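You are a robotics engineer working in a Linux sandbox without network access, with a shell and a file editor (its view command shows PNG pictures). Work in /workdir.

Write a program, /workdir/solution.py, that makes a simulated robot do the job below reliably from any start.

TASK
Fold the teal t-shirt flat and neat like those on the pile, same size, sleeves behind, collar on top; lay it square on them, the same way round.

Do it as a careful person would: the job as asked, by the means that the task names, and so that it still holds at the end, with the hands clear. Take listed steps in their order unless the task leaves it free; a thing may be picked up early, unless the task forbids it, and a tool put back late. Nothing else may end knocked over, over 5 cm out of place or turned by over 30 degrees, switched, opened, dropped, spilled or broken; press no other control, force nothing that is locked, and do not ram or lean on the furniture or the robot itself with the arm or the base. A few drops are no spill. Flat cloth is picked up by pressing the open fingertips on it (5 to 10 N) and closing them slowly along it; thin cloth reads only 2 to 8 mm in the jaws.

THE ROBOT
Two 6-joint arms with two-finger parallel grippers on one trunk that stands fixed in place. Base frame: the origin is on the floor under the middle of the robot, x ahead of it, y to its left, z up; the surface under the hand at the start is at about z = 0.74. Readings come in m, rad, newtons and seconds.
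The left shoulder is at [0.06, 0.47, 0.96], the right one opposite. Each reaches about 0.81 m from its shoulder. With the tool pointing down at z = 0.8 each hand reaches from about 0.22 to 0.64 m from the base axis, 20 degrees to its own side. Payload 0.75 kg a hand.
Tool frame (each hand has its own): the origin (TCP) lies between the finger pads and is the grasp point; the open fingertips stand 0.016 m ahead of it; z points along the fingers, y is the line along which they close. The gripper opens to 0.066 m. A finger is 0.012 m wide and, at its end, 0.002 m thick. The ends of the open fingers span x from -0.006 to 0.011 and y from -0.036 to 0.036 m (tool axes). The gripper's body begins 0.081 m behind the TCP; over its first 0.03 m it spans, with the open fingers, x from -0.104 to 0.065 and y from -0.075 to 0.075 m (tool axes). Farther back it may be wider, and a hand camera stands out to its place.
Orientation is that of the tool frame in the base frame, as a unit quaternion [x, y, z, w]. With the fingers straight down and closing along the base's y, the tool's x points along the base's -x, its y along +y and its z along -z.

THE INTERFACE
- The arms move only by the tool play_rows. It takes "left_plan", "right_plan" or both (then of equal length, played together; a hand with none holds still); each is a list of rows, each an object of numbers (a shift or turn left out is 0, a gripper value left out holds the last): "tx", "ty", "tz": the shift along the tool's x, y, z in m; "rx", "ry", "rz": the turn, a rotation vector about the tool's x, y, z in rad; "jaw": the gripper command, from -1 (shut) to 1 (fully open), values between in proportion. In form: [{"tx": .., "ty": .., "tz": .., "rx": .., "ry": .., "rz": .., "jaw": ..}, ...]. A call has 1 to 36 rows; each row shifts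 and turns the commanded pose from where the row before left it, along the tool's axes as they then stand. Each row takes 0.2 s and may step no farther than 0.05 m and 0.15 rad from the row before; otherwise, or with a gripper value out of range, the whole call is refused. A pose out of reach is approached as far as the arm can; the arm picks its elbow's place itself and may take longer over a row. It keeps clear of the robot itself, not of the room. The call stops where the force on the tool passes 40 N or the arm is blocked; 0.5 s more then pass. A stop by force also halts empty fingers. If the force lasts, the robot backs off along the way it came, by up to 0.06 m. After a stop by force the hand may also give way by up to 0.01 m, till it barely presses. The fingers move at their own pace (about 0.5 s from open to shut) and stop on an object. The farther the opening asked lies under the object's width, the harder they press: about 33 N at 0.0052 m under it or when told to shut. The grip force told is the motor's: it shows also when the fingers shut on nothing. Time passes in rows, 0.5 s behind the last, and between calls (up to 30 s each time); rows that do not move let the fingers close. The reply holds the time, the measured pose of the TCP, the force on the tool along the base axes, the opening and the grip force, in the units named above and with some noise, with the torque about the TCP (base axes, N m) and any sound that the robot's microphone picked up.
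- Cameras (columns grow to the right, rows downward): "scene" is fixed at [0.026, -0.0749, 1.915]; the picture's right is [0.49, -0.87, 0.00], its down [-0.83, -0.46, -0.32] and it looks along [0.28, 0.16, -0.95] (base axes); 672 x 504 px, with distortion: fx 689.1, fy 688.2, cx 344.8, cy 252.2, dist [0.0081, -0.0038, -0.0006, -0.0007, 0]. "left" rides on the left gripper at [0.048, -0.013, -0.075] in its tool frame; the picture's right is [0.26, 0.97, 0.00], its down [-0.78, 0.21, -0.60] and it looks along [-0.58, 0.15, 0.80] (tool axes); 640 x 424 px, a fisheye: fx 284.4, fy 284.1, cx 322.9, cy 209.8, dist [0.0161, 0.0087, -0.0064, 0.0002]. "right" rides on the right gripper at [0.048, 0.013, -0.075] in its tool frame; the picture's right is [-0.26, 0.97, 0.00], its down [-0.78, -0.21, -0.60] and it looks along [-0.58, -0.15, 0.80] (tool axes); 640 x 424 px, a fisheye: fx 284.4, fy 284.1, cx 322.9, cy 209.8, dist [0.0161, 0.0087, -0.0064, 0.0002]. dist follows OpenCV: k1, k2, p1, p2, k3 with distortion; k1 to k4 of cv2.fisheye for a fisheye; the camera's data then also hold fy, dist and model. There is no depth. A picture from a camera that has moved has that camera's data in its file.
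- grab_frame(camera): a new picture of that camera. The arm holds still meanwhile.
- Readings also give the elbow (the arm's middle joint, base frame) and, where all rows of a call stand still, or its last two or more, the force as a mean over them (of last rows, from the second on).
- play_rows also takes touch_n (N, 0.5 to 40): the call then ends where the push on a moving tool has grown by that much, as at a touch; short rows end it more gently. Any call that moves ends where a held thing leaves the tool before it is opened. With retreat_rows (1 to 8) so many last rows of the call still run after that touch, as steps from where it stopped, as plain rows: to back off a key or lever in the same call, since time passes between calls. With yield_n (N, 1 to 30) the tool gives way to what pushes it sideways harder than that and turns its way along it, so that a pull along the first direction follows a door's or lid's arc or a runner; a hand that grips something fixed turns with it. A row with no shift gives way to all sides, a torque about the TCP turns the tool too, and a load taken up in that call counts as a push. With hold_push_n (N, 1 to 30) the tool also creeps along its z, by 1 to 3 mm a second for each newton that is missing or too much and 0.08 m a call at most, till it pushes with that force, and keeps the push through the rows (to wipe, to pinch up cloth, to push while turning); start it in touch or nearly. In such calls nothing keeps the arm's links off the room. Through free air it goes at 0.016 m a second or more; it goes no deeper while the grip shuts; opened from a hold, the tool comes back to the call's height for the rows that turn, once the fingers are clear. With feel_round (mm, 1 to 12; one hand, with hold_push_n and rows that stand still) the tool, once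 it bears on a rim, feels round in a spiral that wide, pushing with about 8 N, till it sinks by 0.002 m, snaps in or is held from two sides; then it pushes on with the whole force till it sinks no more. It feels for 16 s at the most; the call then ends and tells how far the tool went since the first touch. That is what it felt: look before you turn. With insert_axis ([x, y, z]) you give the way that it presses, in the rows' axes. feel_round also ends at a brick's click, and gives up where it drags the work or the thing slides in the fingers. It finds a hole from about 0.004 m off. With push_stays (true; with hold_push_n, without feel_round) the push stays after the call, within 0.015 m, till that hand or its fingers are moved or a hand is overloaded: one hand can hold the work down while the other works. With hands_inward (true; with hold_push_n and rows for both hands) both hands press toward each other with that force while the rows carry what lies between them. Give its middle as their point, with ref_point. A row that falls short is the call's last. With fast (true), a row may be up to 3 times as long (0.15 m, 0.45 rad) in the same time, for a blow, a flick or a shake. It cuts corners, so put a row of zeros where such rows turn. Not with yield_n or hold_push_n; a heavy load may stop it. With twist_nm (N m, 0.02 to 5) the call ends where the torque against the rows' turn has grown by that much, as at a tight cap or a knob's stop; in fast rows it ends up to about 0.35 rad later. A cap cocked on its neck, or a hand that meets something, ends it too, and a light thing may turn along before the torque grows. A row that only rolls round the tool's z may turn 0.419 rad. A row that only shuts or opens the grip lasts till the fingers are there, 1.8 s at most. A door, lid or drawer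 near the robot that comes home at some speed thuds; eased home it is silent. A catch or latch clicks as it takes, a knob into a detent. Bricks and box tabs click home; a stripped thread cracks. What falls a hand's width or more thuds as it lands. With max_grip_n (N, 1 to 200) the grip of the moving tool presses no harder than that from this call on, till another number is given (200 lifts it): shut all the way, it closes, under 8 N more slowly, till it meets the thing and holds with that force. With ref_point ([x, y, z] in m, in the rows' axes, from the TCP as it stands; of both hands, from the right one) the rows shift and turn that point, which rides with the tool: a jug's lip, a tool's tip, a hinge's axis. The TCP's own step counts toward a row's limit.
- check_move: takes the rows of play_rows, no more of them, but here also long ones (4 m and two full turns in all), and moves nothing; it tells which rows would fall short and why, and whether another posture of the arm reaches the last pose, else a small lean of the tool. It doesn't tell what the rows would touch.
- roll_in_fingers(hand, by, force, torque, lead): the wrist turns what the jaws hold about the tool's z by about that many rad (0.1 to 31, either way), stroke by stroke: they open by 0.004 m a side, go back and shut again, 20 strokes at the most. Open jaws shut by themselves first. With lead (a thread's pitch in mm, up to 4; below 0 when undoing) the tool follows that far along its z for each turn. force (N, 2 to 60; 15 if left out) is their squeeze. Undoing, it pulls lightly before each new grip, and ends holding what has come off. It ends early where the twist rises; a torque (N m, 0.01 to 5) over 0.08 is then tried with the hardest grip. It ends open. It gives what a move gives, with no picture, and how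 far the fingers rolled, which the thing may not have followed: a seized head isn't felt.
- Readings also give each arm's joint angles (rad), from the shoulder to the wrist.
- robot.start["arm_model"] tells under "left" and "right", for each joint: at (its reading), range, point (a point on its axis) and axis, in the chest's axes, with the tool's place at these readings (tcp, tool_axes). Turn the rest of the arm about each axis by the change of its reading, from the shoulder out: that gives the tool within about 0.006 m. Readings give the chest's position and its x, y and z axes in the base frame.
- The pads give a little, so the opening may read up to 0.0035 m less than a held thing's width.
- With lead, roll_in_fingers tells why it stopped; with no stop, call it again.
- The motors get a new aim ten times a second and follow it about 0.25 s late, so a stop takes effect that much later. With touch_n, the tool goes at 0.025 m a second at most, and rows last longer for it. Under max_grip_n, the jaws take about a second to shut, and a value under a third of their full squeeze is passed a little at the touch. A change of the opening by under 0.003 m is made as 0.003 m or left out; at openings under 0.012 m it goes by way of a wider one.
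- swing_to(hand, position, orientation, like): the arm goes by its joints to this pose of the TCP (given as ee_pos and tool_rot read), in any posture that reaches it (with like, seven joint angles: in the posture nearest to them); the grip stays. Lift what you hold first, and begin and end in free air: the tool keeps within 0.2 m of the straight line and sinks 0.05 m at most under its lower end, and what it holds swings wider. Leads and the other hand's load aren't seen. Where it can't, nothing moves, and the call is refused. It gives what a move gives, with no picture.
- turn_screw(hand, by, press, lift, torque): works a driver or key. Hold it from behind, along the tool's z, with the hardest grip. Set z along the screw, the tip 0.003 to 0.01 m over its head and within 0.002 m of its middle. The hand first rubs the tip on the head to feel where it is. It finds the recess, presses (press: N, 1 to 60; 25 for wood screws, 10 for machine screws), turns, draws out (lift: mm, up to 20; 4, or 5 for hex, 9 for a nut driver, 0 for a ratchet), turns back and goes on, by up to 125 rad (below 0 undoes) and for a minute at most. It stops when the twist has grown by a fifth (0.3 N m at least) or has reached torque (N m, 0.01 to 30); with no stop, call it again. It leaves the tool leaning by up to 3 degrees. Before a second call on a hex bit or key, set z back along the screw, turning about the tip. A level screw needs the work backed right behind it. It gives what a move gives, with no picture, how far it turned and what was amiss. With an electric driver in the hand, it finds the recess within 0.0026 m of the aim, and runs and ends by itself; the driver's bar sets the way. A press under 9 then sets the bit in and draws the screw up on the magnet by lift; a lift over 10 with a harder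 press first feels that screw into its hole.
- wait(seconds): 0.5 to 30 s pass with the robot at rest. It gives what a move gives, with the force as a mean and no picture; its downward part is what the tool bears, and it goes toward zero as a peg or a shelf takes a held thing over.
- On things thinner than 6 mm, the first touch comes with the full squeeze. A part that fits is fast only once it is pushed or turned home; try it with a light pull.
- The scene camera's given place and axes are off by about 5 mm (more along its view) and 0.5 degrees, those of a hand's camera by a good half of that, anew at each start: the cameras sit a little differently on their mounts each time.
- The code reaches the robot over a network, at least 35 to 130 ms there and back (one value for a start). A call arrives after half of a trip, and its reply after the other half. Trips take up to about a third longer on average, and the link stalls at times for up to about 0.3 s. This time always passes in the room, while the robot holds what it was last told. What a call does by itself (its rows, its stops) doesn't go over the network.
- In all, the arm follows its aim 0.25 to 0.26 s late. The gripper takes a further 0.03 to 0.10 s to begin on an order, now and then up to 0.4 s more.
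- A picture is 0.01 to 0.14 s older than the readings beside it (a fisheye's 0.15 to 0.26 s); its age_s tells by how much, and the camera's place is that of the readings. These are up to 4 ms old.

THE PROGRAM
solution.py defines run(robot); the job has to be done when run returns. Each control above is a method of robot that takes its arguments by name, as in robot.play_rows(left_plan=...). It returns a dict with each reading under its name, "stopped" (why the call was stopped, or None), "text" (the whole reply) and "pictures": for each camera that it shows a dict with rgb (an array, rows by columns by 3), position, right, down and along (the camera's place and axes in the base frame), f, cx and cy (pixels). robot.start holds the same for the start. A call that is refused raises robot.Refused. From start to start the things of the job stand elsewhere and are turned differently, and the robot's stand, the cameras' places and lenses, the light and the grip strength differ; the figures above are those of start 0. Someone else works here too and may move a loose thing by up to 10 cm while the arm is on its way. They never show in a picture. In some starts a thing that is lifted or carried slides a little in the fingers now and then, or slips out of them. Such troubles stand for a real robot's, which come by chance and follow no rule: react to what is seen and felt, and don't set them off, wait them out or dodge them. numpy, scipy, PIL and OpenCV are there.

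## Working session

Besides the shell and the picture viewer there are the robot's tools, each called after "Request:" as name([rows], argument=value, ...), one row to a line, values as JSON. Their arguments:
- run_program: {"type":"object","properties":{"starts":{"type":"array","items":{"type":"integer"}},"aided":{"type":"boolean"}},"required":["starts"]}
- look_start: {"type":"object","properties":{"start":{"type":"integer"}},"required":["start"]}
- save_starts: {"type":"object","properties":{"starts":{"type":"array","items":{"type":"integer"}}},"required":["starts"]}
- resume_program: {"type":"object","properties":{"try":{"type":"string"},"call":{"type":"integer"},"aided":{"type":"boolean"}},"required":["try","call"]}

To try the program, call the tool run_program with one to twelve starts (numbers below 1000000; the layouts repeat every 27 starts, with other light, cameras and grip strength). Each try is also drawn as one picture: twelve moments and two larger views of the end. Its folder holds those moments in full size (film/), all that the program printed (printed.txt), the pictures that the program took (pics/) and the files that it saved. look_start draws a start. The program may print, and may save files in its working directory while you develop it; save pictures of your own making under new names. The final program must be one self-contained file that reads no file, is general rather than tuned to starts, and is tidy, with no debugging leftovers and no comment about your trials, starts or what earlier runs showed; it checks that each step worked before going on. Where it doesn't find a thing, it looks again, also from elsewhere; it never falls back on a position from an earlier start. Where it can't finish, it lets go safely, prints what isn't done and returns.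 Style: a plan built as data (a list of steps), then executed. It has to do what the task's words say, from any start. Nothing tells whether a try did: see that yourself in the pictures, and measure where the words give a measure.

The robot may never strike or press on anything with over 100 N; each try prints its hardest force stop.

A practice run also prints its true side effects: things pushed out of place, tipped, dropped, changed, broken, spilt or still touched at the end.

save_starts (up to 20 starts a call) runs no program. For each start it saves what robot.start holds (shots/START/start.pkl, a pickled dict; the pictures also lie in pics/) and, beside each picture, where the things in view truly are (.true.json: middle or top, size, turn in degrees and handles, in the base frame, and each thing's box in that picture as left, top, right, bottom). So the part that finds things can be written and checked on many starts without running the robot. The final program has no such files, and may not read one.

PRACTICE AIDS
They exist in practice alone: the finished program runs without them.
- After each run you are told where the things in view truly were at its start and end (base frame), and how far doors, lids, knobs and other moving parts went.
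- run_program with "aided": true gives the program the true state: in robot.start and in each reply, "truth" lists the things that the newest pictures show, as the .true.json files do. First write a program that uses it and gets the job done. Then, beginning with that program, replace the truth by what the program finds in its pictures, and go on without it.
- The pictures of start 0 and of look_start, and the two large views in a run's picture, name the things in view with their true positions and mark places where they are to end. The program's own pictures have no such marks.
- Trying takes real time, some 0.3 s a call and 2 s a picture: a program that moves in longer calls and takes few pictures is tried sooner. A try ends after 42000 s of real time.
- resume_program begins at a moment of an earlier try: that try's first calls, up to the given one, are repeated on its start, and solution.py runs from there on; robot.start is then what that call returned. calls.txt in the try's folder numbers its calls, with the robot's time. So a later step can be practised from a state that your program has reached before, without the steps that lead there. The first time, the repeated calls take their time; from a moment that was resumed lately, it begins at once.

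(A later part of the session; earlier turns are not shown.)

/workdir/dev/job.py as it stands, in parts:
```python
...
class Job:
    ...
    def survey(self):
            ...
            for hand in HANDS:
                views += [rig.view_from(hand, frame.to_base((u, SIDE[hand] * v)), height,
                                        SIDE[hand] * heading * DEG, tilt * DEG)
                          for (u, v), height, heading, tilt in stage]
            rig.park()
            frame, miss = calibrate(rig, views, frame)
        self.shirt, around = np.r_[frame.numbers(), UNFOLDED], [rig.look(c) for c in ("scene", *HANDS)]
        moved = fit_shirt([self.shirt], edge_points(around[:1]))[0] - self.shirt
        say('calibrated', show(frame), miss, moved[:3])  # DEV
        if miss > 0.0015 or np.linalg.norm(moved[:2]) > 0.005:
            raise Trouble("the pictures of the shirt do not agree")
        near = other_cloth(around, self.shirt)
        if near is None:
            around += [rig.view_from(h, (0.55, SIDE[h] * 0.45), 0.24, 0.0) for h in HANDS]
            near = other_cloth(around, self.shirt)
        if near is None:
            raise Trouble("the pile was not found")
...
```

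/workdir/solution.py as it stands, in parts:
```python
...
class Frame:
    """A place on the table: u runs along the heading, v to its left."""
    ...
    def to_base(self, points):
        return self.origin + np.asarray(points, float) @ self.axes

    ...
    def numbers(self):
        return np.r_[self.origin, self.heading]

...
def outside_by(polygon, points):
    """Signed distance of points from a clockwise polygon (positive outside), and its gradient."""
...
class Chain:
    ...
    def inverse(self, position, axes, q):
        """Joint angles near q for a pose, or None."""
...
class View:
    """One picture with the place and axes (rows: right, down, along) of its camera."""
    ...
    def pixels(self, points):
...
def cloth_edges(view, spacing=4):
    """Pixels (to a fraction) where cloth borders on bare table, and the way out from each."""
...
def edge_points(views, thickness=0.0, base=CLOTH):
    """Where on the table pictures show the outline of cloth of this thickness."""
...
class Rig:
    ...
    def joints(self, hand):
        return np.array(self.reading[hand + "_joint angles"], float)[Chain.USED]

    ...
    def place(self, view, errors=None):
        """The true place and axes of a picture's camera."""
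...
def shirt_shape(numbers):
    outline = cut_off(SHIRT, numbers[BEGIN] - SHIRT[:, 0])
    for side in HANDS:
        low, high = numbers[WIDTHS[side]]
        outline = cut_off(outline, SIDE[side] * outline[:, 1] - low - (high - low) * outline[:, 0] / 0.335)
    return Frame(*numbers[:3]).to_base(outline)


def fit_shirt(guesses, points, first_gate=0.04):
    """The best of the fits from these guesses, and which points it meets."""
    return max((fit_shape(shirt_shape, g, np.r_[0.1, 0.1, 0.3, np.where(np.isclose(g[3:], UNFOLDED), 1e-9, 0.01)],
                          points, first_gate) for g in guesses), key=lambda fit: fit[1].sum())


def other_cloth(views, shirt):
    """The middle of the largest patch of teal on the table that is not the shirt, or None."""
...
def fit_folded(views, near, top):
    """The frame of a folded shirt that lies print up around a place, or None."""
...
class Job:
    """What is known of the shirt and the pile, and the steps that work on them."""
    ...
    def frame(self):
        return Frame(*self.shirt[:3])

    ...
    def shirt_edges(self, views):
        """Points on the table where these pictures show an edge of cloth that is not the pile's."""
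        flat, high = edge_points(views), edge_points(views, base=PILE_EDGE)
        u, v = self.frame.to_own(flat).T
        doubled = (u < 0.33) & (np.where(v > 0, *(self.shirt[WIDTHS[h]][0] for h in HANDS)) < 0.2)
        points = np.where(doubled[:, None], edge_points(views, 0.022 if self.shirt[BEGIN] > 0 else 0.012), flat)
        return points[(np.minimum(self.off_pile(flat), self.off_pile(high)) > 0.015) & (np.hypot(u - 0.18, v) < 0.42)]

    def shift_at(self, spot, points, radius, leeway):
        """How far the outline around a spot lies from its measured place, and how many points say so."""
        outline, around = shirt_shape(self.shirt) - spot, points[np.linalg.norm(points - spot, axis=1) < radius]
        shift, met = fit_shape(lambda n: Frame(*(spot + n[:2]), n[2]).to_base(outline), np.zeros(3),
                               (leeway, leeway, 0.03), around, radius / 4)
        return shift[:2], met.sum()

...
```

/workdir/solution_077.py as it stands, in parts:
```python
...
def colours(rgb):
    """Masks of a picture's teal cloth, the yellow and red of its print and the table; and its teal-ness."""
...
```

```bash
cd /workdir; cat dev/tro.py; cat dev/devlib.py; cat dev/e31.py; cat dev/final.py; ls runs/077_start1043 runs/077_start1043/pics; cat runs/077_start1043/printed.txt
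```

```text
import sys,glob,json,pickle,cv2,numpy as np,importlib.util
spec=importlib.util.spec_from_file_location('sol','/workdir/solution_074.py'); S=importlib.util.module_from_spec(spec); spec.loader.exec_module(S)
from scipy.spatial.transform import Rotation
class R: start=pickle.load(open('/workdir/shots/1018/start.pkl','rb'))
rig=S.Rig(R); D=S.DEG
def load(f,h):
    d=json.load(open(f[:-4]+'.json')); d['rgb']=cv2.imread(f)[:,:,::-1].copy(); return S.View(h,d)
pile=S.Frame(0.38,0.02,0); grip=0.026-0.086; aside=skew=0
ims=[]
for (u,height),names in zip([(grip+0.036,0.062),(grip+0.014,0.042)],[('310_left','312_right'),('315_left','318_right')]):
    sides=[]; tips=[]
    for h,n in zip(S.HANDS,names):
        v=load(f'/workdir/runs/074_start1018/pics/{n}.png',h)
        spot,look=rig.mount[h]; ax=v.axes.T@look; tips.append(v.position-ax@spot+0.016*ax[:,2])
        f=S.Frame(*pile.to_base((u,aside)),skew)
        p=S.pose(f.to_base((0,S.SIDE[h]*0.054)),0.04+height,f.heading+S.SIDE[h]*np.pi/2,-S.SIDE[h]*f.axes[1]*16*D,0)
        ax=S.tool_axes(p); v.position=S.tcp_of(p)+ax@spot; v.axes=look@ax.T
        uu,vv=pile.to_own(S.edge_points([v],base=0.792)).T
        out=S.SIDE[h]*vv[(uu>0.03)&(uu<0.12)]; out=out[(out>0.04)&(out<0.14)]; sides.append(out)
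        im=v.rgb[:,:,::-1].copy(); px,_=S.cloth_edges(v); ok=(uu>0.03)&(uu<0.12)&(S.SIDE[h]*vv>0.04)&(S.SIDE[h]*vv<0.14)
        for q,o in zip(px,ok): cv2.circle(im,tuple(int(x) for x in q),2,(0,0,255) if o else (255,0,0),-1)
        ims.append(im)
    off=(np.percentile(sides[0],75)-np.percentile(sides[1],75))/2
    d=tips[0]-tips[1]
    print(names,[(len(s),round(np.percentile(s,75)*1000)) for s in sides],'offset',round(off*1000,1),'read grip line',np.degrees(np.arctan2(-d[0],d[1])).round(1))
    off=np.clip(off,-0.02,0.02); aside-=0.2*off; skew-=7*off; print('skew',np.degrees(skew))
cv2.imwrite('/workdir/pics/m.png',np.vstack([np.hstack(ims[:2]),np.hstack(ims[2:])]))

import time, pickle, os, sys
np.set_printoptions(precision=3, suppress=True, linewidth=220)
T0=time.time(); TAG=['']; NP=[0]; LOGF=open('log.txt','w',buffering=1)
def say(*a): print(*a,file=LOGF)
def _note(s,hands,short):
    L=s.reading
    for h in hands:
        m=s.measured(h); d=m-s.at[h]
        say(f"{TAG[0]:8s} t={L['clock']:.0f}/{time.time()-T0:.0f} {h[0]} xy={m[:2]} h={m[2]*1000:.1f} a={np.degrees(m[3:6]).round(0)} d={(d[:3]*1000).round(1)} F={L[h+'_contact_force']} w={m[6]*1000:.1f} g={L[h+'_grip_force']:.0f}")
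    extra=[l for l in L['text'].split('\n') if not l.startswith(('left_','right_','clock','chest','pictures','truth','left joints','right joints','stops so'))]
    if extra: say('     |',' | '.join(extra)[:400])
def _keep(s,view):
    NP[0]+=1; view.tag=TAG[0]; view.at={h:s.at[h].copy() for h in HANDS}
    pickle.dump(view.__dict__,open(f'v{NP[0]:03d}_{TAG[0]}_{view.name}.pkl','wb'))
Rig.note=_note; Rig.keep=_keep
def tag(t): TAG[0]=t
def truth(rig,name=''):
    r=rig.robot.grab_frame(camera='scene')
    v=View('scene',r['pictures']['scene']); v.position,v.axes=rig.place(v); tag(name); rig.keep(v)
    for t in r.get('truth',[]):
        if t['name']=='teal t-shirt':
            say('   TRUTH',name,{k:v for k,v in t.items() if k not in('box','name','corners')})
            o=np.array(t['own_corners']); h=(o[0]+o[1])/2; d=np.array(t['neck'])-h; say('   TRUE FRAME',h[:2],np.degrees(np.arctan2(d[1],d[0])).round(1))
            return t
def which(robot):
    p=np.array(robot.start['pictures']['scene']['position'])
    return min(STARTS,key=lambda i:np.linalg.norm(p-STARTS[i]))
def snap(rig,name,**more):
    """state for resuming"""
    pickle.dump(dict(errors=rig.errors,mount=rig.mount,command=rig.command,at=rig.at,chain={h:c.__dict__ for h,c in rig.chain.items()},clock=rig.reading['clock'],**more),open(f'snap_{name}.pkl','wb'))
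    say('SNAP',name,rig.reading['clock'])
def show(f): return f'({f.origin[0]:.3f},{f.origin[1]:.3f},{np.degrees(f.heading):.1f})'
def restore(robot):
    import base64
    S=pickle.loads(base64.b64decode(SNAP)); rig=Rig.__new__(Rig); rig.robot=robot
    rig.errors,rig.mount,rig.command,rig.at=S['errors'],S['mount'],S['command'],S['at']; rig.chain={}
    for h,d in S['chain'].items(): rig.chain[h]=Chain.__new__(Chain); rig.chain[h].__dict__=d
    rig.reading=robot.wait(seconds=0.5)
    return rig,S
PEEK={"hang","lay","laid"}; TRIES=1
def peek(job,name,cams):
    if name in PEEK:
        t=TAG[0]; tag(name)
        for c in cams: job.rig.look(c)
        tag(t)
def watch(job,k):
    rig=job.rig; t=TAG[0]; tag('watch')
    if k==0: rig.move({'left':pose((0.42,0.27),0.10,-90*DEG,unit(-90*DEG)*45*DEG)})
    else: rig.move({'left':rig.leaned('left',pose((0.36,max(-0.1,job.pile.origin[1]+0.3)),0.12,-80*DEG,unit(-70*DEG)*50*DEG))})
    tag(t)
def save(job,name):
    snap(job.rig,name,shirt=job.shirt,pile=job.pile and job.pile.numbers(),carrier=job.pile_hand,home=job.home and job.home.numbers(),laid=job.laid and job.laid.numbers())
def load_job(robot):
    job=Job.__new__(Job); job.rig,S=restore(robot); job.shirt=S['shirt']; job.pile=Frame(*S['pile']); job.pile_hand=S['carrier']; job.aim=None; job.lifted=set()
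    job.home,job.laid=(Frame(*S[k]) if S.get(k) is not None else None for k in ('home','laid'))
    job.disc=job.pile.to_base(DISC)
    return job
def execute(job,plan):
    import traceback
    for name,step,kw in plan:
        for attempt in range(TRIES):
            say('=====',name,attempt,kw)
            try:
                if attempt: job.look_again()
                job.aim=None; step(job,**kw); break
            except (Trouble,job.rig.robot.Refused) as e:
                say('TROUBLE',e); print('TROUBLE',name,e); job.let_go()
            except Exception:
                say(traceback.format_exc()); raise
        else: return
        save(job,name)

def probe(job,name):
    r=job.rig.robot.grab_frame(camera='scene')
    for t in r.get('truth',[]):
        if t['name']=='teal t-shirt':
            P=np.array(t['own_corners']+[t['neck']]); Q=np.c_[job.frame.to_own(P[:,:2]),P[:,2]-0.74]
            say('PROBE',name,' '.join('(%d,%d,%d)'%tuple(q*1000) for q in Q),'top',round((t['top_z']-0.74)*1000))

def pprobe(job,name):
    r=job.rig.robot.grab_frame(camera='right'); T=r.get('truth',[])
    ps=[t for t in T if t['name'].startswith('folded')]
    F=job.pile
    if ps:
        t=max(ps,key=lambda t:t['centre'][2]); F=Frame(*t['centre'][:2],np.radians(t['yaw']+90))
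    low=' '.join('low(%d,%d,%d)'%(*(F.to_own(t['centre'][:2])*1000),t['yaw']+90-np.degrees(F.heading)) for t in sorted(ps,key=lambda t:t['centre'][2])[:-1])
    for t in T:
        if t['name']=='teal t-shirt':
            P=np.array(t['own_corners']+[t['neck'],t['centre']]); Q=np.c_[F.to_own(P[:,:2]),P[:,2]-0.78]
            say('PPROBE',name,show(F),low,' '.join('(%d,%d,%d)'%tuple(q*1000) for q in Q),'top',round((t['top_z']-0.78)*1000))



V={}
def variant(robot): pass
import re,ast
s=''.join(open('/workdir/dev/'+f).read() for f in ('core.py','rig.py','job.py'))
s=''.join(l for l in s.splitlines(True) if not l.rstrip().endswith('# DEV'))
open('/workdir/solution.py','w').write(s)
t=ast.parse(s)
import builtins,collections
defs=set(); uses=collections.Counter()
for n in ast.walk(t):
    if isinstance(n,(ast.FunctionDef,ast.ClassDef)): defs.add(n.name)
    if isinstance(n,ast.Name): (defs.add(n.id) if isinstance(n.ctx,ast.Store) else uses.update([n.id]))
    if isinstance(n,ast.Attribute): (defs.add(n.attr) if isinstance(n.ctx,ast.Store) else uses.update([n.attr]))
    if isinstance(n,ast.arg): defs.add(n.arg)
    if isinstance(n,ast.alias): defs.add(n.asname or n.name)
    if isinstance(n,ast.ExceptHandler) and n.name: defs.add(n.name)
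names={n.id for n in ast.walk(t) if isinstance(n,ast.Name)}
print('unused',sorted(d for d in defs if not uses[d])); print('undefined',sorted(n for n in names if n not in defs and not hasattr(builtins,n)))
print(len(s.splitlines()),'lines; longest',max(map(len,s.splitlines())), '; over 120:',[i+1 for i,l in enumerate(s.splitlines()) if len(l)>120])
runs/077_start1043:
calls.txt
film
film.png
pics
printed.txt
solution.py

runs/077_start1043/pics:
000_left.json
000_left.png
000_right.json
000_right.png
000_scene.json
000_scene.png
002_scene.json
002_scene.png
005_left.json
005_left.png
009_left.json
009_left.png
013_right.json
013_right.png
016_right.json
016_right.png
021_left.json
021_left.png
025_left.json
025_left.png
029_left.json
029_left.png
032_left.json
032_left.png
036_left.json
036_left.png
040_left.json
040_left.png
044_right.json
044_right.png
047_right.json
047_right.png
051_right.json
051_right.png
054_right.json
054_right.png
058_right.json
058_right.png
062_right.json
062_right.png
064_scene.json
064_scene.png
066_left.json
066_left.png
068_right.json
068_right.png
072_right.json
072_right.png
075_right.json
075_right.png
080_right.json
080_right.png
092_right.json
092_right.png
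096_right.json
096_right.png
101_left.json
101_left.png
103_right.json
103_right.png
115_left.json
115_left.png
119_right.json
119_right.png
121_scene.json
121_scene.png
124_left.json
124_left.png
126_right.json
126_right.png
135_scene.json
135_scene.png
137_left.json
137_left.png
139_right.json
139_right.png
146_left.json
146_left.png
150_right.json
150_right.png
152_scene.json
152_scene.png
155_left.json
155_left.png
157_right.json
157_right.png
165_scene.json
165_scene.png
167_left.json
167_left.png
169_right.json
169_right.png
176_left.json
176_left.png
179_right.json
179_right.png
182_scene.json
182_scene.png
185_left.json
185_left.png
196_left.json
196_left.png
199_right.json
199_right.png
202_scene.json
202_scene.png
205_left.json
205_left.png
207_right.json
207_right.png
215_right.json
215_right.png
218_right.json
218_right.png
221_left.json
221_left.png
225_right.json
225_right.png
227_scene.json
227_scene.png
230_left.json
230_left.png
232_right.json
232_right.png
240_right.json
240_right.png
243_right.json
243_right.png
246_left.json
246_left.png
249_right.json
249_right.png
252_scene.json
252_scene.png
255_left.json
255_left.png
257_right.json
257_right.png
264_right.json
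264_right.png
268_right.json
268_right.png
271_left.json
271_left.png
274_right.json
274_right.png
276_scene.json
276_scene.png
279_left.json
279_left.png
281_right.json
281_right.png
Trying to fold the shirt in half: the shirt is not where it was.
Trying to fold the shirt in half: the shirt is not where it was.
Trying to fold the shirt in half: the shirt is not where it was.
Trying to fold the shirt in half: the shirt is not where it was.
Not done: fold the shirt in half; turn it the pile's way round; bring the pile up to it; lay it on the pile; have it lie square; leave the shirt lying square.
```

Request:
save_starts(starts=[1043,1047,1027])

```text
shots/1043: start.pkl, pics/000_scene.true.json, pics/000_right.true.json, pics/000_left.true.json
shots/1047: start.pkl, pics/000_scene.true.json, pics/000_right.true.json, pics/000_left.true.json
shots/1027: start.pkl, pics/000_scene.true.json, pics/000_right.true.json, pics/000_left.true.json
```

```bash
cd /workdir; head -c 2500 runs/077_start1043/calls.txt; echo; cat runs/077_start1043/pics/205_left.json; ls runs/077_start1047/pics/*.png | sed 's/.*\///' | tr '\n' ' '; cat runs/077_start1047/printed.txt
```

```text
1 2.8 s play_rows
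2 2.9 s grab_frame
3 6.7 s play_rows
4 7.8 s wait
5 7.8 s grab_frame
6 11.0 s play_rows
7 12.1 s wait
8 12.2 s grab_frame
9 15.4 s play_rows
10 16.4 s wait
11 16.5 s grab_frame
12 19.9 s play_rows
13 20.9 s wait
14 21.0 s grab_frame
15 24.2 s play_rows
16 27.1 s play_rows
17 28.2 s wait
18 28.2 s grab_frame
19 30.4 s play_rows
20 31.5 s wait
21 31.5 s grab_frame
22 35.4 s play_rows
23 36.4 s wait
24 36.5 s grab_frame
25 38.5 s play_rows
26 39.5 s wait
27 39.6 s grab_frame
28 41.6 s play_rows
29 42.6 s wait
30 42.8 s grab_frame
31 46.8 s play_rows
32 47.9 s wait
33 48.0 s grab_frame
34 51.2 s play_rows
35 52.2 s wait
36 52.3 s grab_frame
37 54.5 s play_rows
38 55.5 s wait
39 55.6 s grab_frame
40 59.4 s play_rows
41 60.5 s wait
42 60.5 s grab_frame
43 62.7 s play_rows
44 63.8 s wait
45 63.8 s grab_frame
46 65.8 s play_rows
47 66.9 s wait
48 66.9 s grab_frame
49 71.0 s play_rows
50 72.1 s wait
51 72.2 s grab_frame
52 75.2 s play_rows
53 76.2 s grab_frame
54 77.3 s wait
55 77.3 s grab_frame
56 78.4 s wait
57 78.5 s grab_frame
58 80.2 s play_rows
59 81.2 s wait
60 81.3 s grab_frame
61 84.3 s play_rows
62 85.4 s wait
63 85.4 s grab_frame
64 87.5 s play_rows
65 89.3 s play_rows
66 90.4 s wait
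67 90.4 s grab_frame
68 91.6 s play_rows
69 92.8 s play_rows
70 94.8 s play_rows
71 95.5 s play_rows
72 97.7 s play_rows
73 99.7 s play_rows
74 101.3 s play_rows
75 102.5 s play_rows
76 103.5 s wait
77 103.6 s grab_frame
78 106.6 s play_rows
79 107.6 s wait
80 107.7 s grab_frame
81 109.8 s play_rows
82 113.2 s play_rows
83 114.2 s wait
84 114.3 s grab_frame
85 115.4 s wait
86 115.4 s grab_frame
87 116.7 s play_rows
88 117.9 s play_rows
89 119.7 s play_rows
90 120.5 s play_rows
91 122.7 s play_rows
92 124.4 s play_rows
93 126.0 s play_rows
94 129.7 s play_rows
95 130.8 s wait
96 130.8 s grab_frame
97 134.2 s play_rows
98 135.3 s wait
99 135.4 s grab_frame
100 138.8 s play_rows
101 138.8 s grab_frame
102 143.7 s play_rows
103 144.8 s wait
104 144.8 s grab_frame
105 145.9 s wait
106 145.9 s grab_frame
107 147.3 s play_rows
108 148.4 s play_rows
109 150.2 s play_rows
110 151.0 s play_rows
111 153.0 s play_rows
112 155.6 s play_rows
113 155.7 s grab_frame
114 156.7 s wait
115 156.8 s grab_frame
116 157.9 s wait
117 157.9 s grab_frame
118 162.7 s play_rows
119 164.3 s play_rows
120 165.9 s play_rows
121 170.1 s play_rows
122 171.2 s wait
123 171.2 s grab_frame
124 174.4 s play_rows
125 175.5 s wait
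126 175.6 s grab_frame
127 178.6 s play_rows
128 178.6 s grab_fra
{"position": [0.5262, 0.172, 0.875], "right": [0.8243, 0.5366, -0.1807], "down": [0.3618, -0.2536, 0.8971], "along": [0.4355, -0.8049, -0.4032], "f": 284.4, "cx": 322.9, "cy": 209.8, "fy": 284.1, "dist": [0.0161, 0.0087, -0.0064, 0.0002], "model": "fisheye", "age_s": 0.214}000_left.png 000_right.png 000_scene.png 002_scene.png 006_left.png 009_left.png 013_right.png 017_right.png 022_left.png 025_left.png 029_left.png 032_left.png 036_left.png 040_left.png 044_right.png 047_right.png 051_right.png 054_right.png 058_right.png 062_right.png 064_scene.png 066_left.png 068_right.png 072_right.png 075_right.png 080_left.png 083_right.png 095_left.png 098_right.png 101_scene.png 105_left.png 107_right.png 115_scene.png 117_left.png 119_right.png 126_left.png 130_right.png 132_scene.png 135_left.png 137_right.png 145_scene.png 147_left.png 149_right.png 156_left.png 159_right.png 162_scene.png 165_left.png 176_left.png 180_right.png 182_scene.png 185_left.png 187_right.png 195_scene.png 197_left.png 199_right.png 206_left.png 209_right.png 211_scene.png 214_left.png 226_left.png 230_right.png 232_scene.png 235_right.png 238_right.png 241_right.png 252_right.png 256_right.png 260_left.png 262_right.png 272_left.png 274_right.png 277_left.png 279_right.png 286_right.png 289_right.png 292_right.png 298_left.png 305_right.png 309_right.png 313_right.png 320_right.png 324_right.png 328_right.png 335_right.png 339_right.png 342_right.png 345_right.png 348_right.png 353_right.png 356_right.png 360_right.png 363_right.png 366_right.png 371_right.png 374_right.png 377_right.png 381_right.png 384_right.png 389_right.png 392_right.png 395_right.png 398_right.png 402_right.png Trying to leave the shirt lying square: the shirt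 does not lie square on the pile.
Trying to leave the shirt lying square: the shirt does not lie square on the pile.
Trying to leave the shirt lying square: the shirt does not lie square on the pile.
Trying to leave the shirt lying square: the shirt does not lie square on the pile.
Not done: leave the shirt lying square.
```

```bash
cd /workdir/dev; cat > off.py <<'EOF'
import sys,glob,json,pickle,cv2,numpy as np,importlib.util,os
np.set_printoptions(precision=3,suppress=True,linewidth=200)
def module(p='/workdir/solution.py'):
    spec=importlib.util.spec_from_file_location('sol',p); S=importlib.util.module_from_spec(spec); spec.loader.exec_module(S); return S
class Off:
    def __init__(s,S,run,start):
        s.S=S; s.dir=f'/workdir/runs/{run}_start{start}/pics/'
        class R: pass
        R.start=pickle.load(open(f'/workdir/shots/{start}/start.pkl','rb'))
        s.job=S.Job(R); s.rig=s.job.rig; s.q={h:s.rig.joints(h) for h in S.HANDS}
        s.names=sorted(os.path.basename(f)[:-4] for f in glob.glob(s.dir+'*.png'))
    def load(s,n):
        S=s.S
        if isinstance(n,int): n=[k for k in s.names if int(k[:3])==n][0]
        h=n.split('_')[1]; f=s.dir+n
        d=json.load(open(f+'.json')) if os.path.exists(f+'.json') else None
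        d['rgb']=cv2.imread(f+'.png')[:,:,::-1].copy(); v=S.View(h,d)
        if h!='scene':
            spot,look=s.rig.mount[h]; ax=v.axes.T@look; ch=s.rig.chain[h]; pos=v.position-ax@spot
            best=None
            for y in (0,-1,1,-2,2):
                q0=s.q[h].copy(); q0[5]+=y
                q=ch.inverse(pos,ax,q0)
                if q is not None and q[4]*s.q[h][4]>0 and abs(q[3])<1.6 and (best is None or np.abs(q-s.q[h]).sum()<np.abs(best-s.q[h]).sum()): best=q
            v.joints=best
        v.position,v.axes=s.rig.place(v); return v
    def calibrate(s):
        S=s.S; ns=[n for n in s.names if int(n[:3])>0][:17]
        views=[s.load(n) for n in ns]
        guesses=[np.r_[x,y,a,S.UNFOLDED] for x in (0.22,0.32) for y in (-0.12,0,0.12) for a in (-0.2,0.2)]
        sh,met=S.fit_shirt(guesses,S.edge_points(views[:1])); fr=S.Frame(*sh[:3])
        fr,miss=S.calibrate(s.rig,views[:5],fr); fr,miss=S.calibrate(s.rig,views,fr)
        print('calibrated',fr.numbers(),miss,{k:np.degrees(v[:6]).round(1) for k,v in s.rig.errors.items() if k!='scene'})
        s.job.shirt=np.r_[fr.numbers(),S.UNFOLDED]
EOF
cat > o43.py <<'EOF'
from off import *
S=module(); o=Off(S,'077',1043); o.calibrate(); job=o.job
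vs=[o.load(n) for n in (215,218)]
sc=o.load(202)
job.shirt=np.r_[0.25,0,0,0.071,0.071,0.071,0.071,-0.01]
near=S.other_cloth([sc],job.shirt); print(near)
job.pile=S.fit_folded(vs,near,0.78); print(job.pile.numbers()); job.pile_hand='right'
for meas,hov in (((196,199,202),(205,207)),((221,225,227),(230,232)),((246,249,252),(255,257))):
    pts=job.shirt_edges([o.load(n) for n in meas])
    job.shirt,met=S.fit_shirt([job.shirt+np.r_[s,np.zeros(6)] for s in [(0,0),(0.07,0),(-0.07,0),(0,0.07),(0,-0.07)]],pts); print(job.shirt,met.sum(),len(pts))
    views=[o.load(n) for n in hov]; points=job.shirt_edges(views)
    spot=job.frame.to_base((0.305,0))
    shift,m=job.shift_at(spot,points,0.25,0.03); d=S.outside_by(S.shirt_shape(job.shirt),points)[0]
    print('still',np.sum(np.abs(d)<0.008),'met',m,len(points),shift)
    if meas[0]==196:
        import matplotlib; matplotlib.use('Agg'); import matplotlib.pyplot as plt
        fig,ax=plt.subplots(2,2,figsize=(15,11))
        for k,v in enumerate(views):
            px,_=S.cloth_edges(v); ax[0,k].imshow(v.rgb); ax[0,k].plot(*px.T,'r.',ms=3)
            P=S.shirt_shape(job.shirt); P=np.vstack([P,P[:1]]); Q=np.vstack([np.linspace(a,b,10) for a,b in zip(P[:-1],P[1:])])
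            ax[0,k].plot(*v.pixels(np.c_[Q,np.full(len(Q),0.743)]).T,'y-',lw=0.7); ax[0,k].set_xlim(0,640); ax[0,k].set_ylim(424,0)
            e=job.shirt_edges([v]); ax[1,0].plot(*e.T,'.')
        ax[1,0].plot(*P.T,'k-'); ax[1,0].axis('equal')
        for n in meas: ax[1,1].plot(*job.shirt_edges([o.load(n)]).T,'.')
        ax[1,1].plot(*P.T,'k-'); ax[1,1].axis('equal')
        plt.tight_layout(); plt.savefig('/workdir/pics/m.png',dpi=90)
EOF
python3 o43.py
```

```text
calibrated [ 0.221 -0.016  0.155] 0.0005479571826660928 {'left': array([ 0.4, -0.1,  0.3, -1.2, -0.4,  2.5]), 'right': array([-0.2, -1.5,  0.9, -0.2,  0.5, -3.1])}
NoneTraceback (most recent call last):
  File "/workdir/dev/o43.py", line 7, in <module>
    job.pile=S.fit_folded(vs,near,0.78); print(job.pile.numbers()); job.pile_hand='right'
             ~~~~~~~~~~~~^^^^^^^^^^^^^^
  File "/workdir/solution.py", line 557, in fit_folded
    yellow = patch_near(views, "yellow", near, top, 0.17, 6e-4)
  File "/workdir/solution.py", line 547, in patch_near
    grid = Frame(*near, 0).grid(radius, radius, 0.002)
           ~~~~~^^^^^^^^^^
TypeError: Value after * must be an iterable, not NoneType
```

```bash
cd /workdir/dev; python3 - <<'EOF'
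import json
for t in json.load(open('/workdir/shots/1043/pics/000_scene.true.json')) if True else []:
    print(t if isinstance(t,str) else {k:v for k,v in t.items() if k in('name','centre','yaw')})
EOF
sed -i 's/near=S.other_cloth(\[sc\],job.shirt); print(near)/near=np.array([0.45,-0.42])/' o43.py; python3 o43.py
```

```text
time_s
things
calibrated [ 0.221 -0.016  0.155] 0.0005479571826660928 {'left': array([ 0.4, -0.1,  0.3, -1.2, -0.4,  2.5]), 'right': array([-0.2, -1.5,  0.9, -0.2,  0.5, -3.1])}
[ 0.452 -0.38  -0.192]
[ 0.249 -0.002  0.003  0.069  0.077  0.069  0.075 -0.01 ] 298 447
still 21 met 44 180 [-0.012  0.017]Traceback (most recent call last):
  File "/workdir/dev/o43.py", line 16, in <module>
    import matplotlib; matplotlib.use('Agg'); import matplotlib.pyplot as plt
    ^^^^^^^^^^^^^^^^^
ModuleNotFoundError: No module named 'matplotlib'
```

```bash
cd /workdir/dev; cat >> off.py <<'EOF'
def dense(P):
    P=np.vstack([P,P[:1]]); return np.vstack([np.linspace(a,b,15) for a,b in zip(P[:-1],P[1:])])
def overlay(S,v,P=None,h=0.743):
    im=v.rgb[:,:,::-1].copy()
    for q in S.cloth_edges(v)[0]: cv2.circle(im,tuple(int(x) for x in q),2,(0,0,255),-1)
    if P is not None:
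        Q=dense(P); cv2.polylines(im,[v.pixels(np.c_[Q,np.full(len(Q),h)]).astype(np.int32)],False,(0,255,255),1)
    return cv2.resize(im,(640,424))
def plan(P,sets,c,scale=1000):
    im=np.full((424,640,3),255,np.uint8); f=lambda p:np.c_[320-(p[:,1]-c[1])*scale,212-(p[:,0]-c[0])*scale].astype(np.int32)
    cv2.polylines(im,[f(P)],True,(0,0,0),1)
    for e,col in zip(sets,[(255,0,0),(0,0,255),(0,160,0),(200,0,200)]):
        for q in f(e): cv2.circle(im,tuple(int(x) for x in q),2,col,-1)
    return im
EOF
python3 - <<'EOF'
s=open('o43.py').read(); i=s.index('    if meas[0]==196')
s=s[:i]+'''    if meas[0]==196:
        P=S.shirt_shape(job.shirt); c=P.mean(0)
        cv2.imwrite('/workdir/pics/m.png',np.vstack([np.hstack([overlay(S,v,P) for v in views]),np.hstack([plan(P,[job.shirt_edges([v]) for v in views],c),plan(P,[job.shirt_edges([o.load(n)]) for n in meas],c)])]))
'''
open('o43.py','w').write(s)
EOF
python3 o43.py
```

```text
calibrated [ 0.221 -0.016  0.155] 0.0005479571826660928 {'left': array([ 0.4, -0.1,  0.3, -1.2, -0.4,  2.5]), 'right': array([-0.2, -1.5,  0.9, -0.2,  0.5, -3.1])}
[ 0.452 -0.38  -0.192]
[ 0.249 -0.002  0.003  0.069  0.077  0.069  0.075 -0.01 ] 298 447
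still 21 met 44 180 [-0.012  0.017]
[ 0.249 -0.003 -0.001  0.07   0.079  0.068  0.073 -0.01 ] 300 453
still 21 met 47 178 [-0.012  0.018]
[ 0.249 -0.003 -0.007  0.07   0.081  0.066  0.071 -0.01 ] 290 445
still 25 met 52 176 [-0.012  0.018]
```

View /workdir/pics/m.png

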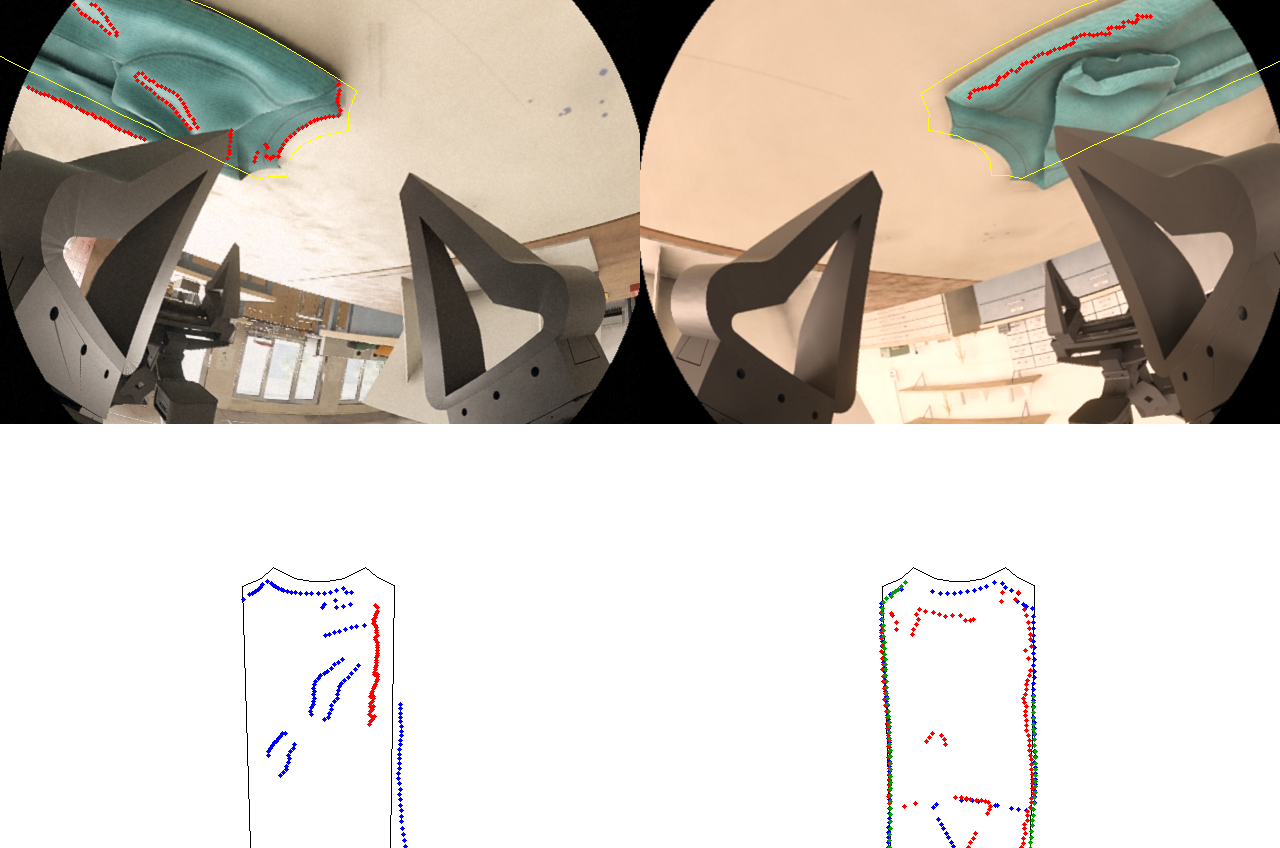

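```bash
cd /workdir/dev; cat > col.py <<'EOF'
import glob,cv2,numpy as np,os
out=[]
for d in sorted(glob.glob('/workdir/runs/07[4-7]_start*'))+sorted(glob.glob('/workdir/runs/069_start*')):
    row=[]
    for cam in ('scene','left','right'):
        fs=sorted(glob.glob(d+f'/pics/*_{cam}.png'))
        f=fs[1]
        r,g,b=cv2.GaussianBlur(cv2.imread(f)[:,:,::-1].astype(np.float32),(0,0),0.8).transpose(2,0,1)
        t=(np.minimum(g,b)-r)/(np.maximum(g,b)+25)
        cl=(t>0.05)&(b<1.3*g)&(g>40); cl=cv2.erode(cl.astype(np.uint8),np.ones((7,7)))>0
        near=(cv2.dilate(cl.astype(np.uint8),np.ones((61,61)))>0)&~(cv2.dilate(cl.astype(np.uint8),np.ones((21,21)))>0)&(g>np.median(g[cl]))
        row.append('%s cloth(%3d,%3d,%3d) t %.2f %.2f %.2f tab(%3d,%3d,%3d) t %.2f %.2f'%(cam[0],*[np.median(c[cl]) for c in (r,g,b)],*np.percentile(t[cl],(2,50,98)),*[np.median(c[near]) for c in (r,g,b)],*np.percentile(t[near],(50,95))))
    print(d[-4:],' | '.join(row))
EOF
python3 col.py
```

```text
1012 s cloth( 68,110,101) t 0.21 0.24 0.27 tab(184,167,137) t -0.24 -0.22 | l cloth( 78,125,118) t 0.23 0.27 0.28 tab(188,180,158) t -0.15 -0.09 | r cloth( 89,141,130) t 0.21 0.24 0.26 tab(216,204,174) t -0.18 -0.11
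1013 s cloth( 98,151,139) t 0.21 0.24 0.28 tab(229,212,181) t -0.20 -0.18 | l cloth(100,157,146) t 0.21 0.25 0.27 tab(230,220,190) t -0.16 -0.10 | r cloth(104,163,155) t 0.23 0.27 0.29 tab(240,231,205) t -0.14 -0.09
1014 s cloth( 61,106,103) t 0.29 0.32 0.36 tab(177,166,143) t -0.17 -0.14 | l cloth( 79,127,120) t 0.23 0.27 0.29 tab(204,189,162) t -0.20 -0.14 | r cloth( 70,115,111) t 0.06 0.30 0.32 tab(179,169,147) t -0.16 -0.07
1015 s cloth( 73,128,130) t 0.33 0.36 0.40 tab(198,192,171) t -0.12 -0.10 | l cloth( 66,119,124) t 0.10 0.36 0.38 tab(171,176,162) t -0.05 -0.00 | r cloth( 73,119,116) t 0.27 0.30 0.32 tab(194,178,156) t -0.19 -0.12
1016 s cloth( 71,125,126) t 0.33 0.36 0.39 tab(190,188,168) t -0.10 -0.07 | l cloth( 89,147,148) t 0.07 0.34 0.36 tab(212,209,192) t -0.09 -0.06 | r cloth( 93,153,149) t 0.28 0.32 0.33 tab(228,220,195) t -0.13 -0.06
1017 s cloth( 69,119,120) t 0.31 0.34 0.38 tab(180,176,157) t -0.11 -0.08 | l cloth( 97,153,151) t 0.06 0.31 0.32 tab(225,215,192) t -0.13 -0.07 | r cloth( 91,141,139) t 0.24 0.29 0.32 tab(225,208,187) t -0.16 -0.12
1018 s cloth( 61,114,117) t 0.34 0.37 0.41 tab(172,172,154) t -0.09 -0.07 | l cloth( 68,118,124) t 0.08 0.34 0.36 tab(175,173,161) t -0.07 -0.03 | r cloth( 69,121,126) t 0.11 0.35 0.37 tab(171,170,158) t -0.06 0.00
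1019 s cloth( 85,139,135) t 0.28 0.30 0.35 tab(208,198,173) t -0.16 -0.13 | l cloth( 96,151,149) t 0.07 0.31 0.32 tab(206,200,181) t -0.11 -0.09 | r cloth( 89,143,142) t 0.07 0.32 0.33 tab(210,203,186) t -0.12 -0.06
1020 s cloth( 68,110,104) t 0.24 0.27 0.31 tab(189,169,143) t -0.23 -0.20 | l cloth( 72,117,113) t 0.23 0.29 0.30 tab(188,175,152) t -0.18 -0.15 | r cloth( 80,126,119) t 0.21 0.26 0.27 tab(209,190,162) t -0.22 -0.14
1021 s cloth( 65,107,100) t 0.24 0.26 0.31 tab(181,162,134) t -0.25 -0.23 | l cloth( 74,119,115) t 0.23 0.28 0.30 tab(188,174,151) t -0.18 -0.17 | r cloth( 72,120,118) t 0.24 0.32 0.34 tab(191,181,159) t -0.15 -0.09
1022 s cloth( 58, 98, 99) t 0.29 0.32 0.36 tab(166,152,134) t -0.17 -0.14 | l cloth( 80,126,122) t 0.22 0.28 0.30 tab(209,190,163) t -0.21 -0.14 | r cloth( 75,123,122) t 0.28 0.32 0.34 tab(197,184,162) t -0.16 -0.08
1023 s cloth( 60,101, 97) t 0.26 0.29 0.33 tab(168,157,134) t -0.19 -0.17 | l cloth( 96,154,148) t 0.26 0.30 0.31 tab(235,226,197) t -0.15 -0.10 | r cloth( 73,114,108) t 0.20 0.25 0.27 tab(184,171,147) t -0.19 -0.12
1024 s cloth( 75,131,132) t 0.33 0.35 0.40 tab(197,196,175) t -0.09 -0.05 | l cloth( 93,143,138) t 0.19 0.27 0.30 tab(207,193,171) t -0.16 0.03 | r cloth( 92,140,133) t 0.20 0.25 0.27 tab(211,194,169) t -0.19 -0.13
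1025 s cloth( 66,113,112) t 0.30 0.33 0.38 tab(182,173,152) t -0.15 -0.11 | l cloth( 76,119,114) t 0.20 0.26 0.28 tab(192,177,153) t -0.19 -0.09 | r cloth( 65,104,100) t 0.22 0.27 0.30 tab(176,162,141) t -0.19 -0.10
1026 s cloth( 71,119,113) t 0.27 0.29 0.33 tab(191,179,153) t -0.19 -0.15 | l cloth( 83,130,122) t 0.20 0.25 0.27 tab(206,189,161) t -0.21 -0.18 | r cloth( 83,137,132) t 0.23 0.30 0.32 tab(206,199,176) t -0.13 -0.06
1027 s cloth( 93,140,126) t 0.17 0.20 0.21 tab(226,202,167) t -0.26 -0.24 | l cloth(105,159,148) t 0.19 0.23 0.25 tab(233,219,192) t -0.17 -0.05 | r cloth( 93,144,134) t 0.21 0.25 0.26 tab(209,199,174) t -0.15 -0.11
1028 s cloth( 78,133,131) t 0.31 0.34 0.34 tab(201,191,167) t -0.16 -0.14 | l cloth( 89,144,147) t 0.07 0.32 0.34 tab(214,204,191) t -0.11 -0.04 | r cloth( 78,132,135) t 0.08 0.33 0.35 tab(203,197,179) t -0.11 -0.06
1029 s cloth( 68,118,122) t 0.32 0.35 0.38 tab(188,182,165) t -0.10 -0.06 | l cloth( 93,150,152) t 0.07 0.33 0.35 tab(216,209,192) t -0.11 0.03 | r cloth( 66,115,122) t 0.09 0.34 0.36 tab(163,167,157) t -0.03 0.04
1030 s cloth( 64,110,116) t 0.30 0.33 0.37 tab(175,166,153) t -0.11 -0.08 | l cloth( 81,132,136) t 0.07 0.32 0.34 tab(191,185,172) t -0.10 -0.05 | r cloth( 75,128,134) t 0.08 0.33 0.35 tab(192,189,176) t -0.07 -0.01
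1031 s cloth( 58, 89, 95) t 0.05 0.33 0.40 tab(165,170,160) t -0.02 0.02 | l cloth( 74,129,133) t 0.10 0.36 0.37 tab(197,196,179) t -0.08 -0.03 | r cloth( 74,127,130) t 0.23 0.34 0.36 tab(198,193,177) t -0.09 -0.02
1032 s cloth( 79,137,141) t 0.32 0.35 0.38 tab(201,198,182) t -0.09 -0.06 | l cloth( 94,154,159) t 0.07 0.33 0.34 tab(213,208,196) t -0.07 -0.05 | r cloth(102,165,169) t 0.07 0.33 0.34 tab(235,229,215) t -0.09 -0.00
1033 s cloth( 68,115,109) t 0.26 0.30 0.35 tab(199,183,153) t -0.20 -0.18 | l cloth( 77,121,112) t 0.18 0.24 0.26 tab(204,188,159) t -0.22 -0.16 | r cloth( 84,138,134) t 0.09 0.31 0.34 tab(221,214,192) t -0.12 -0.07
1034 s cloth( 71,121,117) t 0.29 0.31 0.35 tab(178,169,144) t -0.16 -0.14 | l cloth( 78,129,124) t 0.06 0.31 0.33 tab(193,190,164) t -0.13 -0.05 | r cloth( 71,119,117) t 0.07 0.31 0.33 tab(188,181,158) t -0.14 -0.07
1035 s cloth( 82,139,140) t 0.33 0.35 0.39 tab(208,203,184) t -0.11 -0.09 | l cloth(105,167,166) t 0.06 0.33 0.34 tab(245,234,214) t -0.12 -0.07 | r cloth( 77,132,138) t 0.09 0.34 0.36 tab(186,189,180) t -0.03 0.01
1036 s cloth( 95,167,176) t 0.34 0.36 0.38 tab(230,230,215) t -0.06 -0.04 | l cloth( 88,146,148) t 0.07 0.34 0.36 tab(208,204,186) t -0.10 -0.08 | r cloth( 87,140,137) t 0.25 0.31 0.33 tab(214,200,177) t -0.16 -0.11
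1037 s cloth( 76,125,122) t 0.27 0.30 0.35 tab(204,189,163) t -0.19 -0.15 | l cloth( 82,134,134) t 0.07 0.33 0.34 tab(193,189,173) t -0.09 -0.04 | r cloth( 83,132,130) t 0.25 0.30 0.32 tab(208,196,177) t -0.14 -0.07
1038 s cloth( 86,141,137) t 0.28 0.31 0.36 tab(211,198,171) t -0.15 -0.12 | l cloth( 97,154,149) t 0.08 0.29 0.32 tab(217,208,181) t -0.13 -0.08 | r cloth( 98,154,147) t 0.07 0.28 0.30 tab(225,212,184) t -0.16 -0.12
1039 s cloth( 74,119,116) t 0.27 0.29 0.30 tab(196,178,153) t -0.21 -0.19 | l cloth( 88,140,137) t 0.25 0.30 0.32 tab(222,209,184) t -0.16 -0.11 | r cloth( 88,140,135) t 0.25 0.29 0.30 tab(229,211,183) t -0.19 -0.16
1040 s cloth( 98,156,154) t 0.29 0.31 0.36 tab(221,210,190) t -0.13 -0.11 | l cloth( 99,155,147) t 0.23 0.27 0.29 tab(220,212,186) t -0.15 -0.10 | r cloth(103,160,156) t 0.24 0.29 0.31 tab(230,218,198) t -0.13 -0.09
1041 s cloth( 92,148,145) t 0.28 0.30 0.36 tab(235,219,190) t -0.18 -0.16 | l cloth( 88,133,123) t 0.19 0.23 0.24 tab(218,195,163) t -0.25 -0.19 | r cloth( 88,139,134) t 0.24 0.28 0.30 tab(213,201,176) t -0.16 -0.08
1042 s cloth( 61,103,100) t 0.27 0.31 0.34 tab(167,156,133) t -0.19 -0.16 | l cloth( 74,117,113) t 0.22 0.28 0.30 tab(181,169,147) t -0.18 -0.16 | r cloth( 95,150,146) t 0.22 0.29 0.31 tab(236,221,192) t -0.18 -0.01
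1043 s cloth( 97,151,144) t 0.24 0.26 0.27 tab(222,206,179) t -0.19 -0.17 | l cloth( 97,146,140) t 0.21 0.26 0.27 tab(219,202,179) t -0.17 -0.16 | r cloth( 97,135,123) t 0.13 0.17 0.18 tab(226,191,160) t -0.31 -0.22
1044 s cloth( 73,125,127) t 0.32 0.34 0.39 tab(193,185,166) t -0.13 -0.11 | l cloth( 85,140,142) t 0.07 0.34 0.36 tab(195,190,171) t -0.11 -0.08 | r cloth( 70,125,131) t 0.10 0.35 0.38 tab(183,186,174) t -0.04 0.03
1045 s cloth( 77,131,133) t 0.32 0.34 0.39 tab(197,192,173) t -0.11 -0.07 | l cloth( 94,147,143) t 0.22 0.28 0.30 tab(220,205,182) t -0.17 -0.11 | r cloth( 95,156,156) t 0.09 0.34 0.36 tab(215,213,194) t -0.09 -0.02
1046 s cloth( 75,128,128) t 0.31 0.34 0.38 tab(203,193,170) t -0.15 -0.12 | l cloth( 71,119,120) t 0.07 0.33 0.35 tab(179,174,155) t -0.12 -0.09 | r cloth( 57, 95, 94) t 0.27 0.31 0.34 tab(150,142,126) t -0.14 -0.08
1047 s cloth( 70,118,112) t 0.27 0.30 0.35 tab(180,174,151) t -0.14 -0.12 | l cloth( 83,136,131) t 0.10 0.29 0.31 tab(190,188,167) t -0.11 -0.05 | r cloth(112,159,143) t 0.12 0.17 0.19 tab(247,217,181) t -0.27 -0.19
1000 s cloth( 76,131,127) t 0.30 0.33 0.36 tab(202,195,171) t -0.14 -0.12 | l cloth( 78,127,123) t 0.07 0.31 0.32 tab(196,189,166) t -0.14 -0.06 | r cloth( 75,126,123) t 0.08 0.32 0.33 tab(194,188,166) t -0.13 -0.06
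1001 s cloth( 67,112,109) t 0.29 0.31 0.34 tab(181,168,146) t -0.18 -0.16 | l cloth( 80,125,119) t 0.22 0.26 0.27 tab(198,182,157) t -0.20 -0.14 | r cloth( 85,133,129) t 0.23 0.28 0.29 tab(217,201,174) t -0.19 -0.13
1002 s cloth( 63,107,107) t 0.30 0.33 0.37 tab(161,151,134) t -0.16 -0.13 | l cloth( 82,138,139) t 0.08 0.35 0.36 tab(189,190,175) t -0.07 -0.04 | r cloth( 85,135,133) t 0.06 0.31 0.33 tab(194,183,163) t -0.15 -0.09
1003 s cloth( 74,120,118) t 0.27 0.30 0.37 tab(202,189,167) t -0.17 -0.15 | l cloth(108,168,165) t 0.21 0.30 0.32 tab(244,236,221) t -0.11 0.03 | r cloth( 98,148,143) t 0.19 0.26 0.29 tab(240,223,202) t -0.16 -0.13
1004 s cloth( 88,141,139) t 0.28 0.31 0.35 tab(211,198,177) t -0.15 -0.13 | l cloth( 88,140,140) t 0.06 0.32 0.33 tab(204,197,180) t -0.11 -0.06 | r cloth( 95,148,144) t 0.23 0.29 0.30 tab(224,211,190) t -0.15 -0.08
1005 s cloth( 57,100, 96) t 0.28 0.31 0.35 tab(165,157,132) t -0.18 -0.15 | l cloth( 83,133,124) t 0.20 0.26 0.27 tab(213,198,166) t -0.21 -0.16 | r cloth( 80,132,127) t 0.23 0.30 0.31 tab(210,200,173) t -0.16 -0.08
1006 s cloth( 77,133,140) t 0.31 0.34 0.38 tab(194,190,178) t -0.08 -0.05 | l cloth( 98,157,162) t 0.25 0.32 0.34 tab(222,214,200) t -0.09 -0.00 | r cloth( 97,164,172) t 0.10 0.34 0.36 tab(224,227,216) t -0.03 0.00
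1007 s cloth( 77,126,126) t 0.30 0.32 0.37 tab(193,181,161) t -0.15 -0.12 | l cloth( 85,136,135) t 0.24 0.31 0.32 tab(206,194,174) t -0.14 0.03 | r cloth( 86,140,137) t 0.25 0.31 0.32 tab(215,203,179) t -0.15 -0.06
1008 s cloth( 71,134,140) t 0.06 0.38 0.41 tab(202,209,194) t -0.03 -0.01 | l cloth( 76,131,133) t 0.08 0.35 0.37 tab(191,193,177) t -0.06 0.01 | r cloth( 79,129,127) t 0.06 0.32 0.34 tab(197,190,170) t -0.13 -0.07
1009 s cloth( 67,109,102) t 0.23 0.26 0.30 tab(188,169,139) t -0.25 -0.21 | l cloth( 67,108,103) t 0.22 0.27 0.28 tab(173,159,135) t -0.21 -0.18 | r cloth( 65,112,111) t 0.26 0.33 0.35 tab(171,166,145) t -0.13 -0.03
1010 s cloth( 83,135,128) t 0.26 0.28 0.32 tab(203,191,163) t -0.18 -0.15 | l cloth( 92,143,138) t 0.21 0.27 0.29 tab(224,208,184) t -0.17 -0.11 | r cloth( 90,144,141) t 0.26 0.30 0.33 tab(222,211,189) t -0.14 -0.08
1011 s cloth( 70,117,115) t 0.29 0.31 0.32 tab(183,170,149) t -0.17 -0.15 | l cloth( 77,129,129) t 0.07 0.34 0.36 tab(189,186,166) t -0.11 -0.05 | r cloth( 81,135,132) t 0.07 0.32 0.33 tab(205,198,174) t -0.14 -0.09
```

```bash
cd /workdir/dev; cat > msk.py <<'EOF'
from off import *
S=module(sys.argv[1]); ims=[]
for f in sys.argv[3:]:
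    d=json.load(open(f[:-4]+'.json')); d['rgb']=cv2.imread(f)[:,:,::-1].copy(); v=S.View(f.split('_')[-1][:-4],d)
    im=v.rgb[:,:,::-1].copy(); m=S.colours(v.rgb)
    for k,c in (('teal',(255,0,0)),('yellow',(0,255,0)),('red',(255,0,255))):
        cv2.drawContours(im,cv2.findContours(m[k].astype(np.uint8),cv2.RETR_LIST,cv2.CHAIN_APPROX_NONE)[0],-1,c,1)
    for q in S.cloth_edges(v)[0]: cv2.circle(im,tuple(int(x) for x in q),2,(0,0,255),-1)
    im=cv2.resize(im,(640,424)); cv2.putText(im,f.split('/')[0][-4:]+' '+os.path.basename(f),(5,20),0,0.6,(255,255,255),2); ims.append(im)
c=int(sys.argv[2]); ims+=[ims[0]*0]*(-len(ims)%c)
cv2.imwrite('/workdir/pics/m.png',np.vstack([np.hstack(ims[i:i+c]) for i in range(0,len(ims),c)]))
EOF
cd ../runs; P=077_start1047/pics; PYTHONPATH=../dev python3 ../dev/msk.py /workdir/solution_077.py 3 $P/{252_right,260_left,262_right,272_left,274_right,277_left,279_right,286_right,289_right,292_right,305_right,345_right}.png
```

```text
Traceback (most recent call last):
  File "/workdir/runs/../dev/msk.py", line 1, in <module>
    from off import *
  File "/workdir/dev/off.py", line 1, in <module>
    import sys,glob,json,pickle,cv2,numpy as np,importlib.util,os
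ModuleNotFoundError: No module named 'cv2'
```

View /workdir/pics/m.png

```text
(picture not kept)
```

```bash
cd /workdir/runs; P=077_start1047/pics; python3 ../dev/msk.py /workdir/solution_077.py 3 $P/{252_right,260_left,262_right,272_left,274_right,277_left,279_right,286_right,289_right,292_right,305_right,345_right}.png
```

```text
(no output)
```

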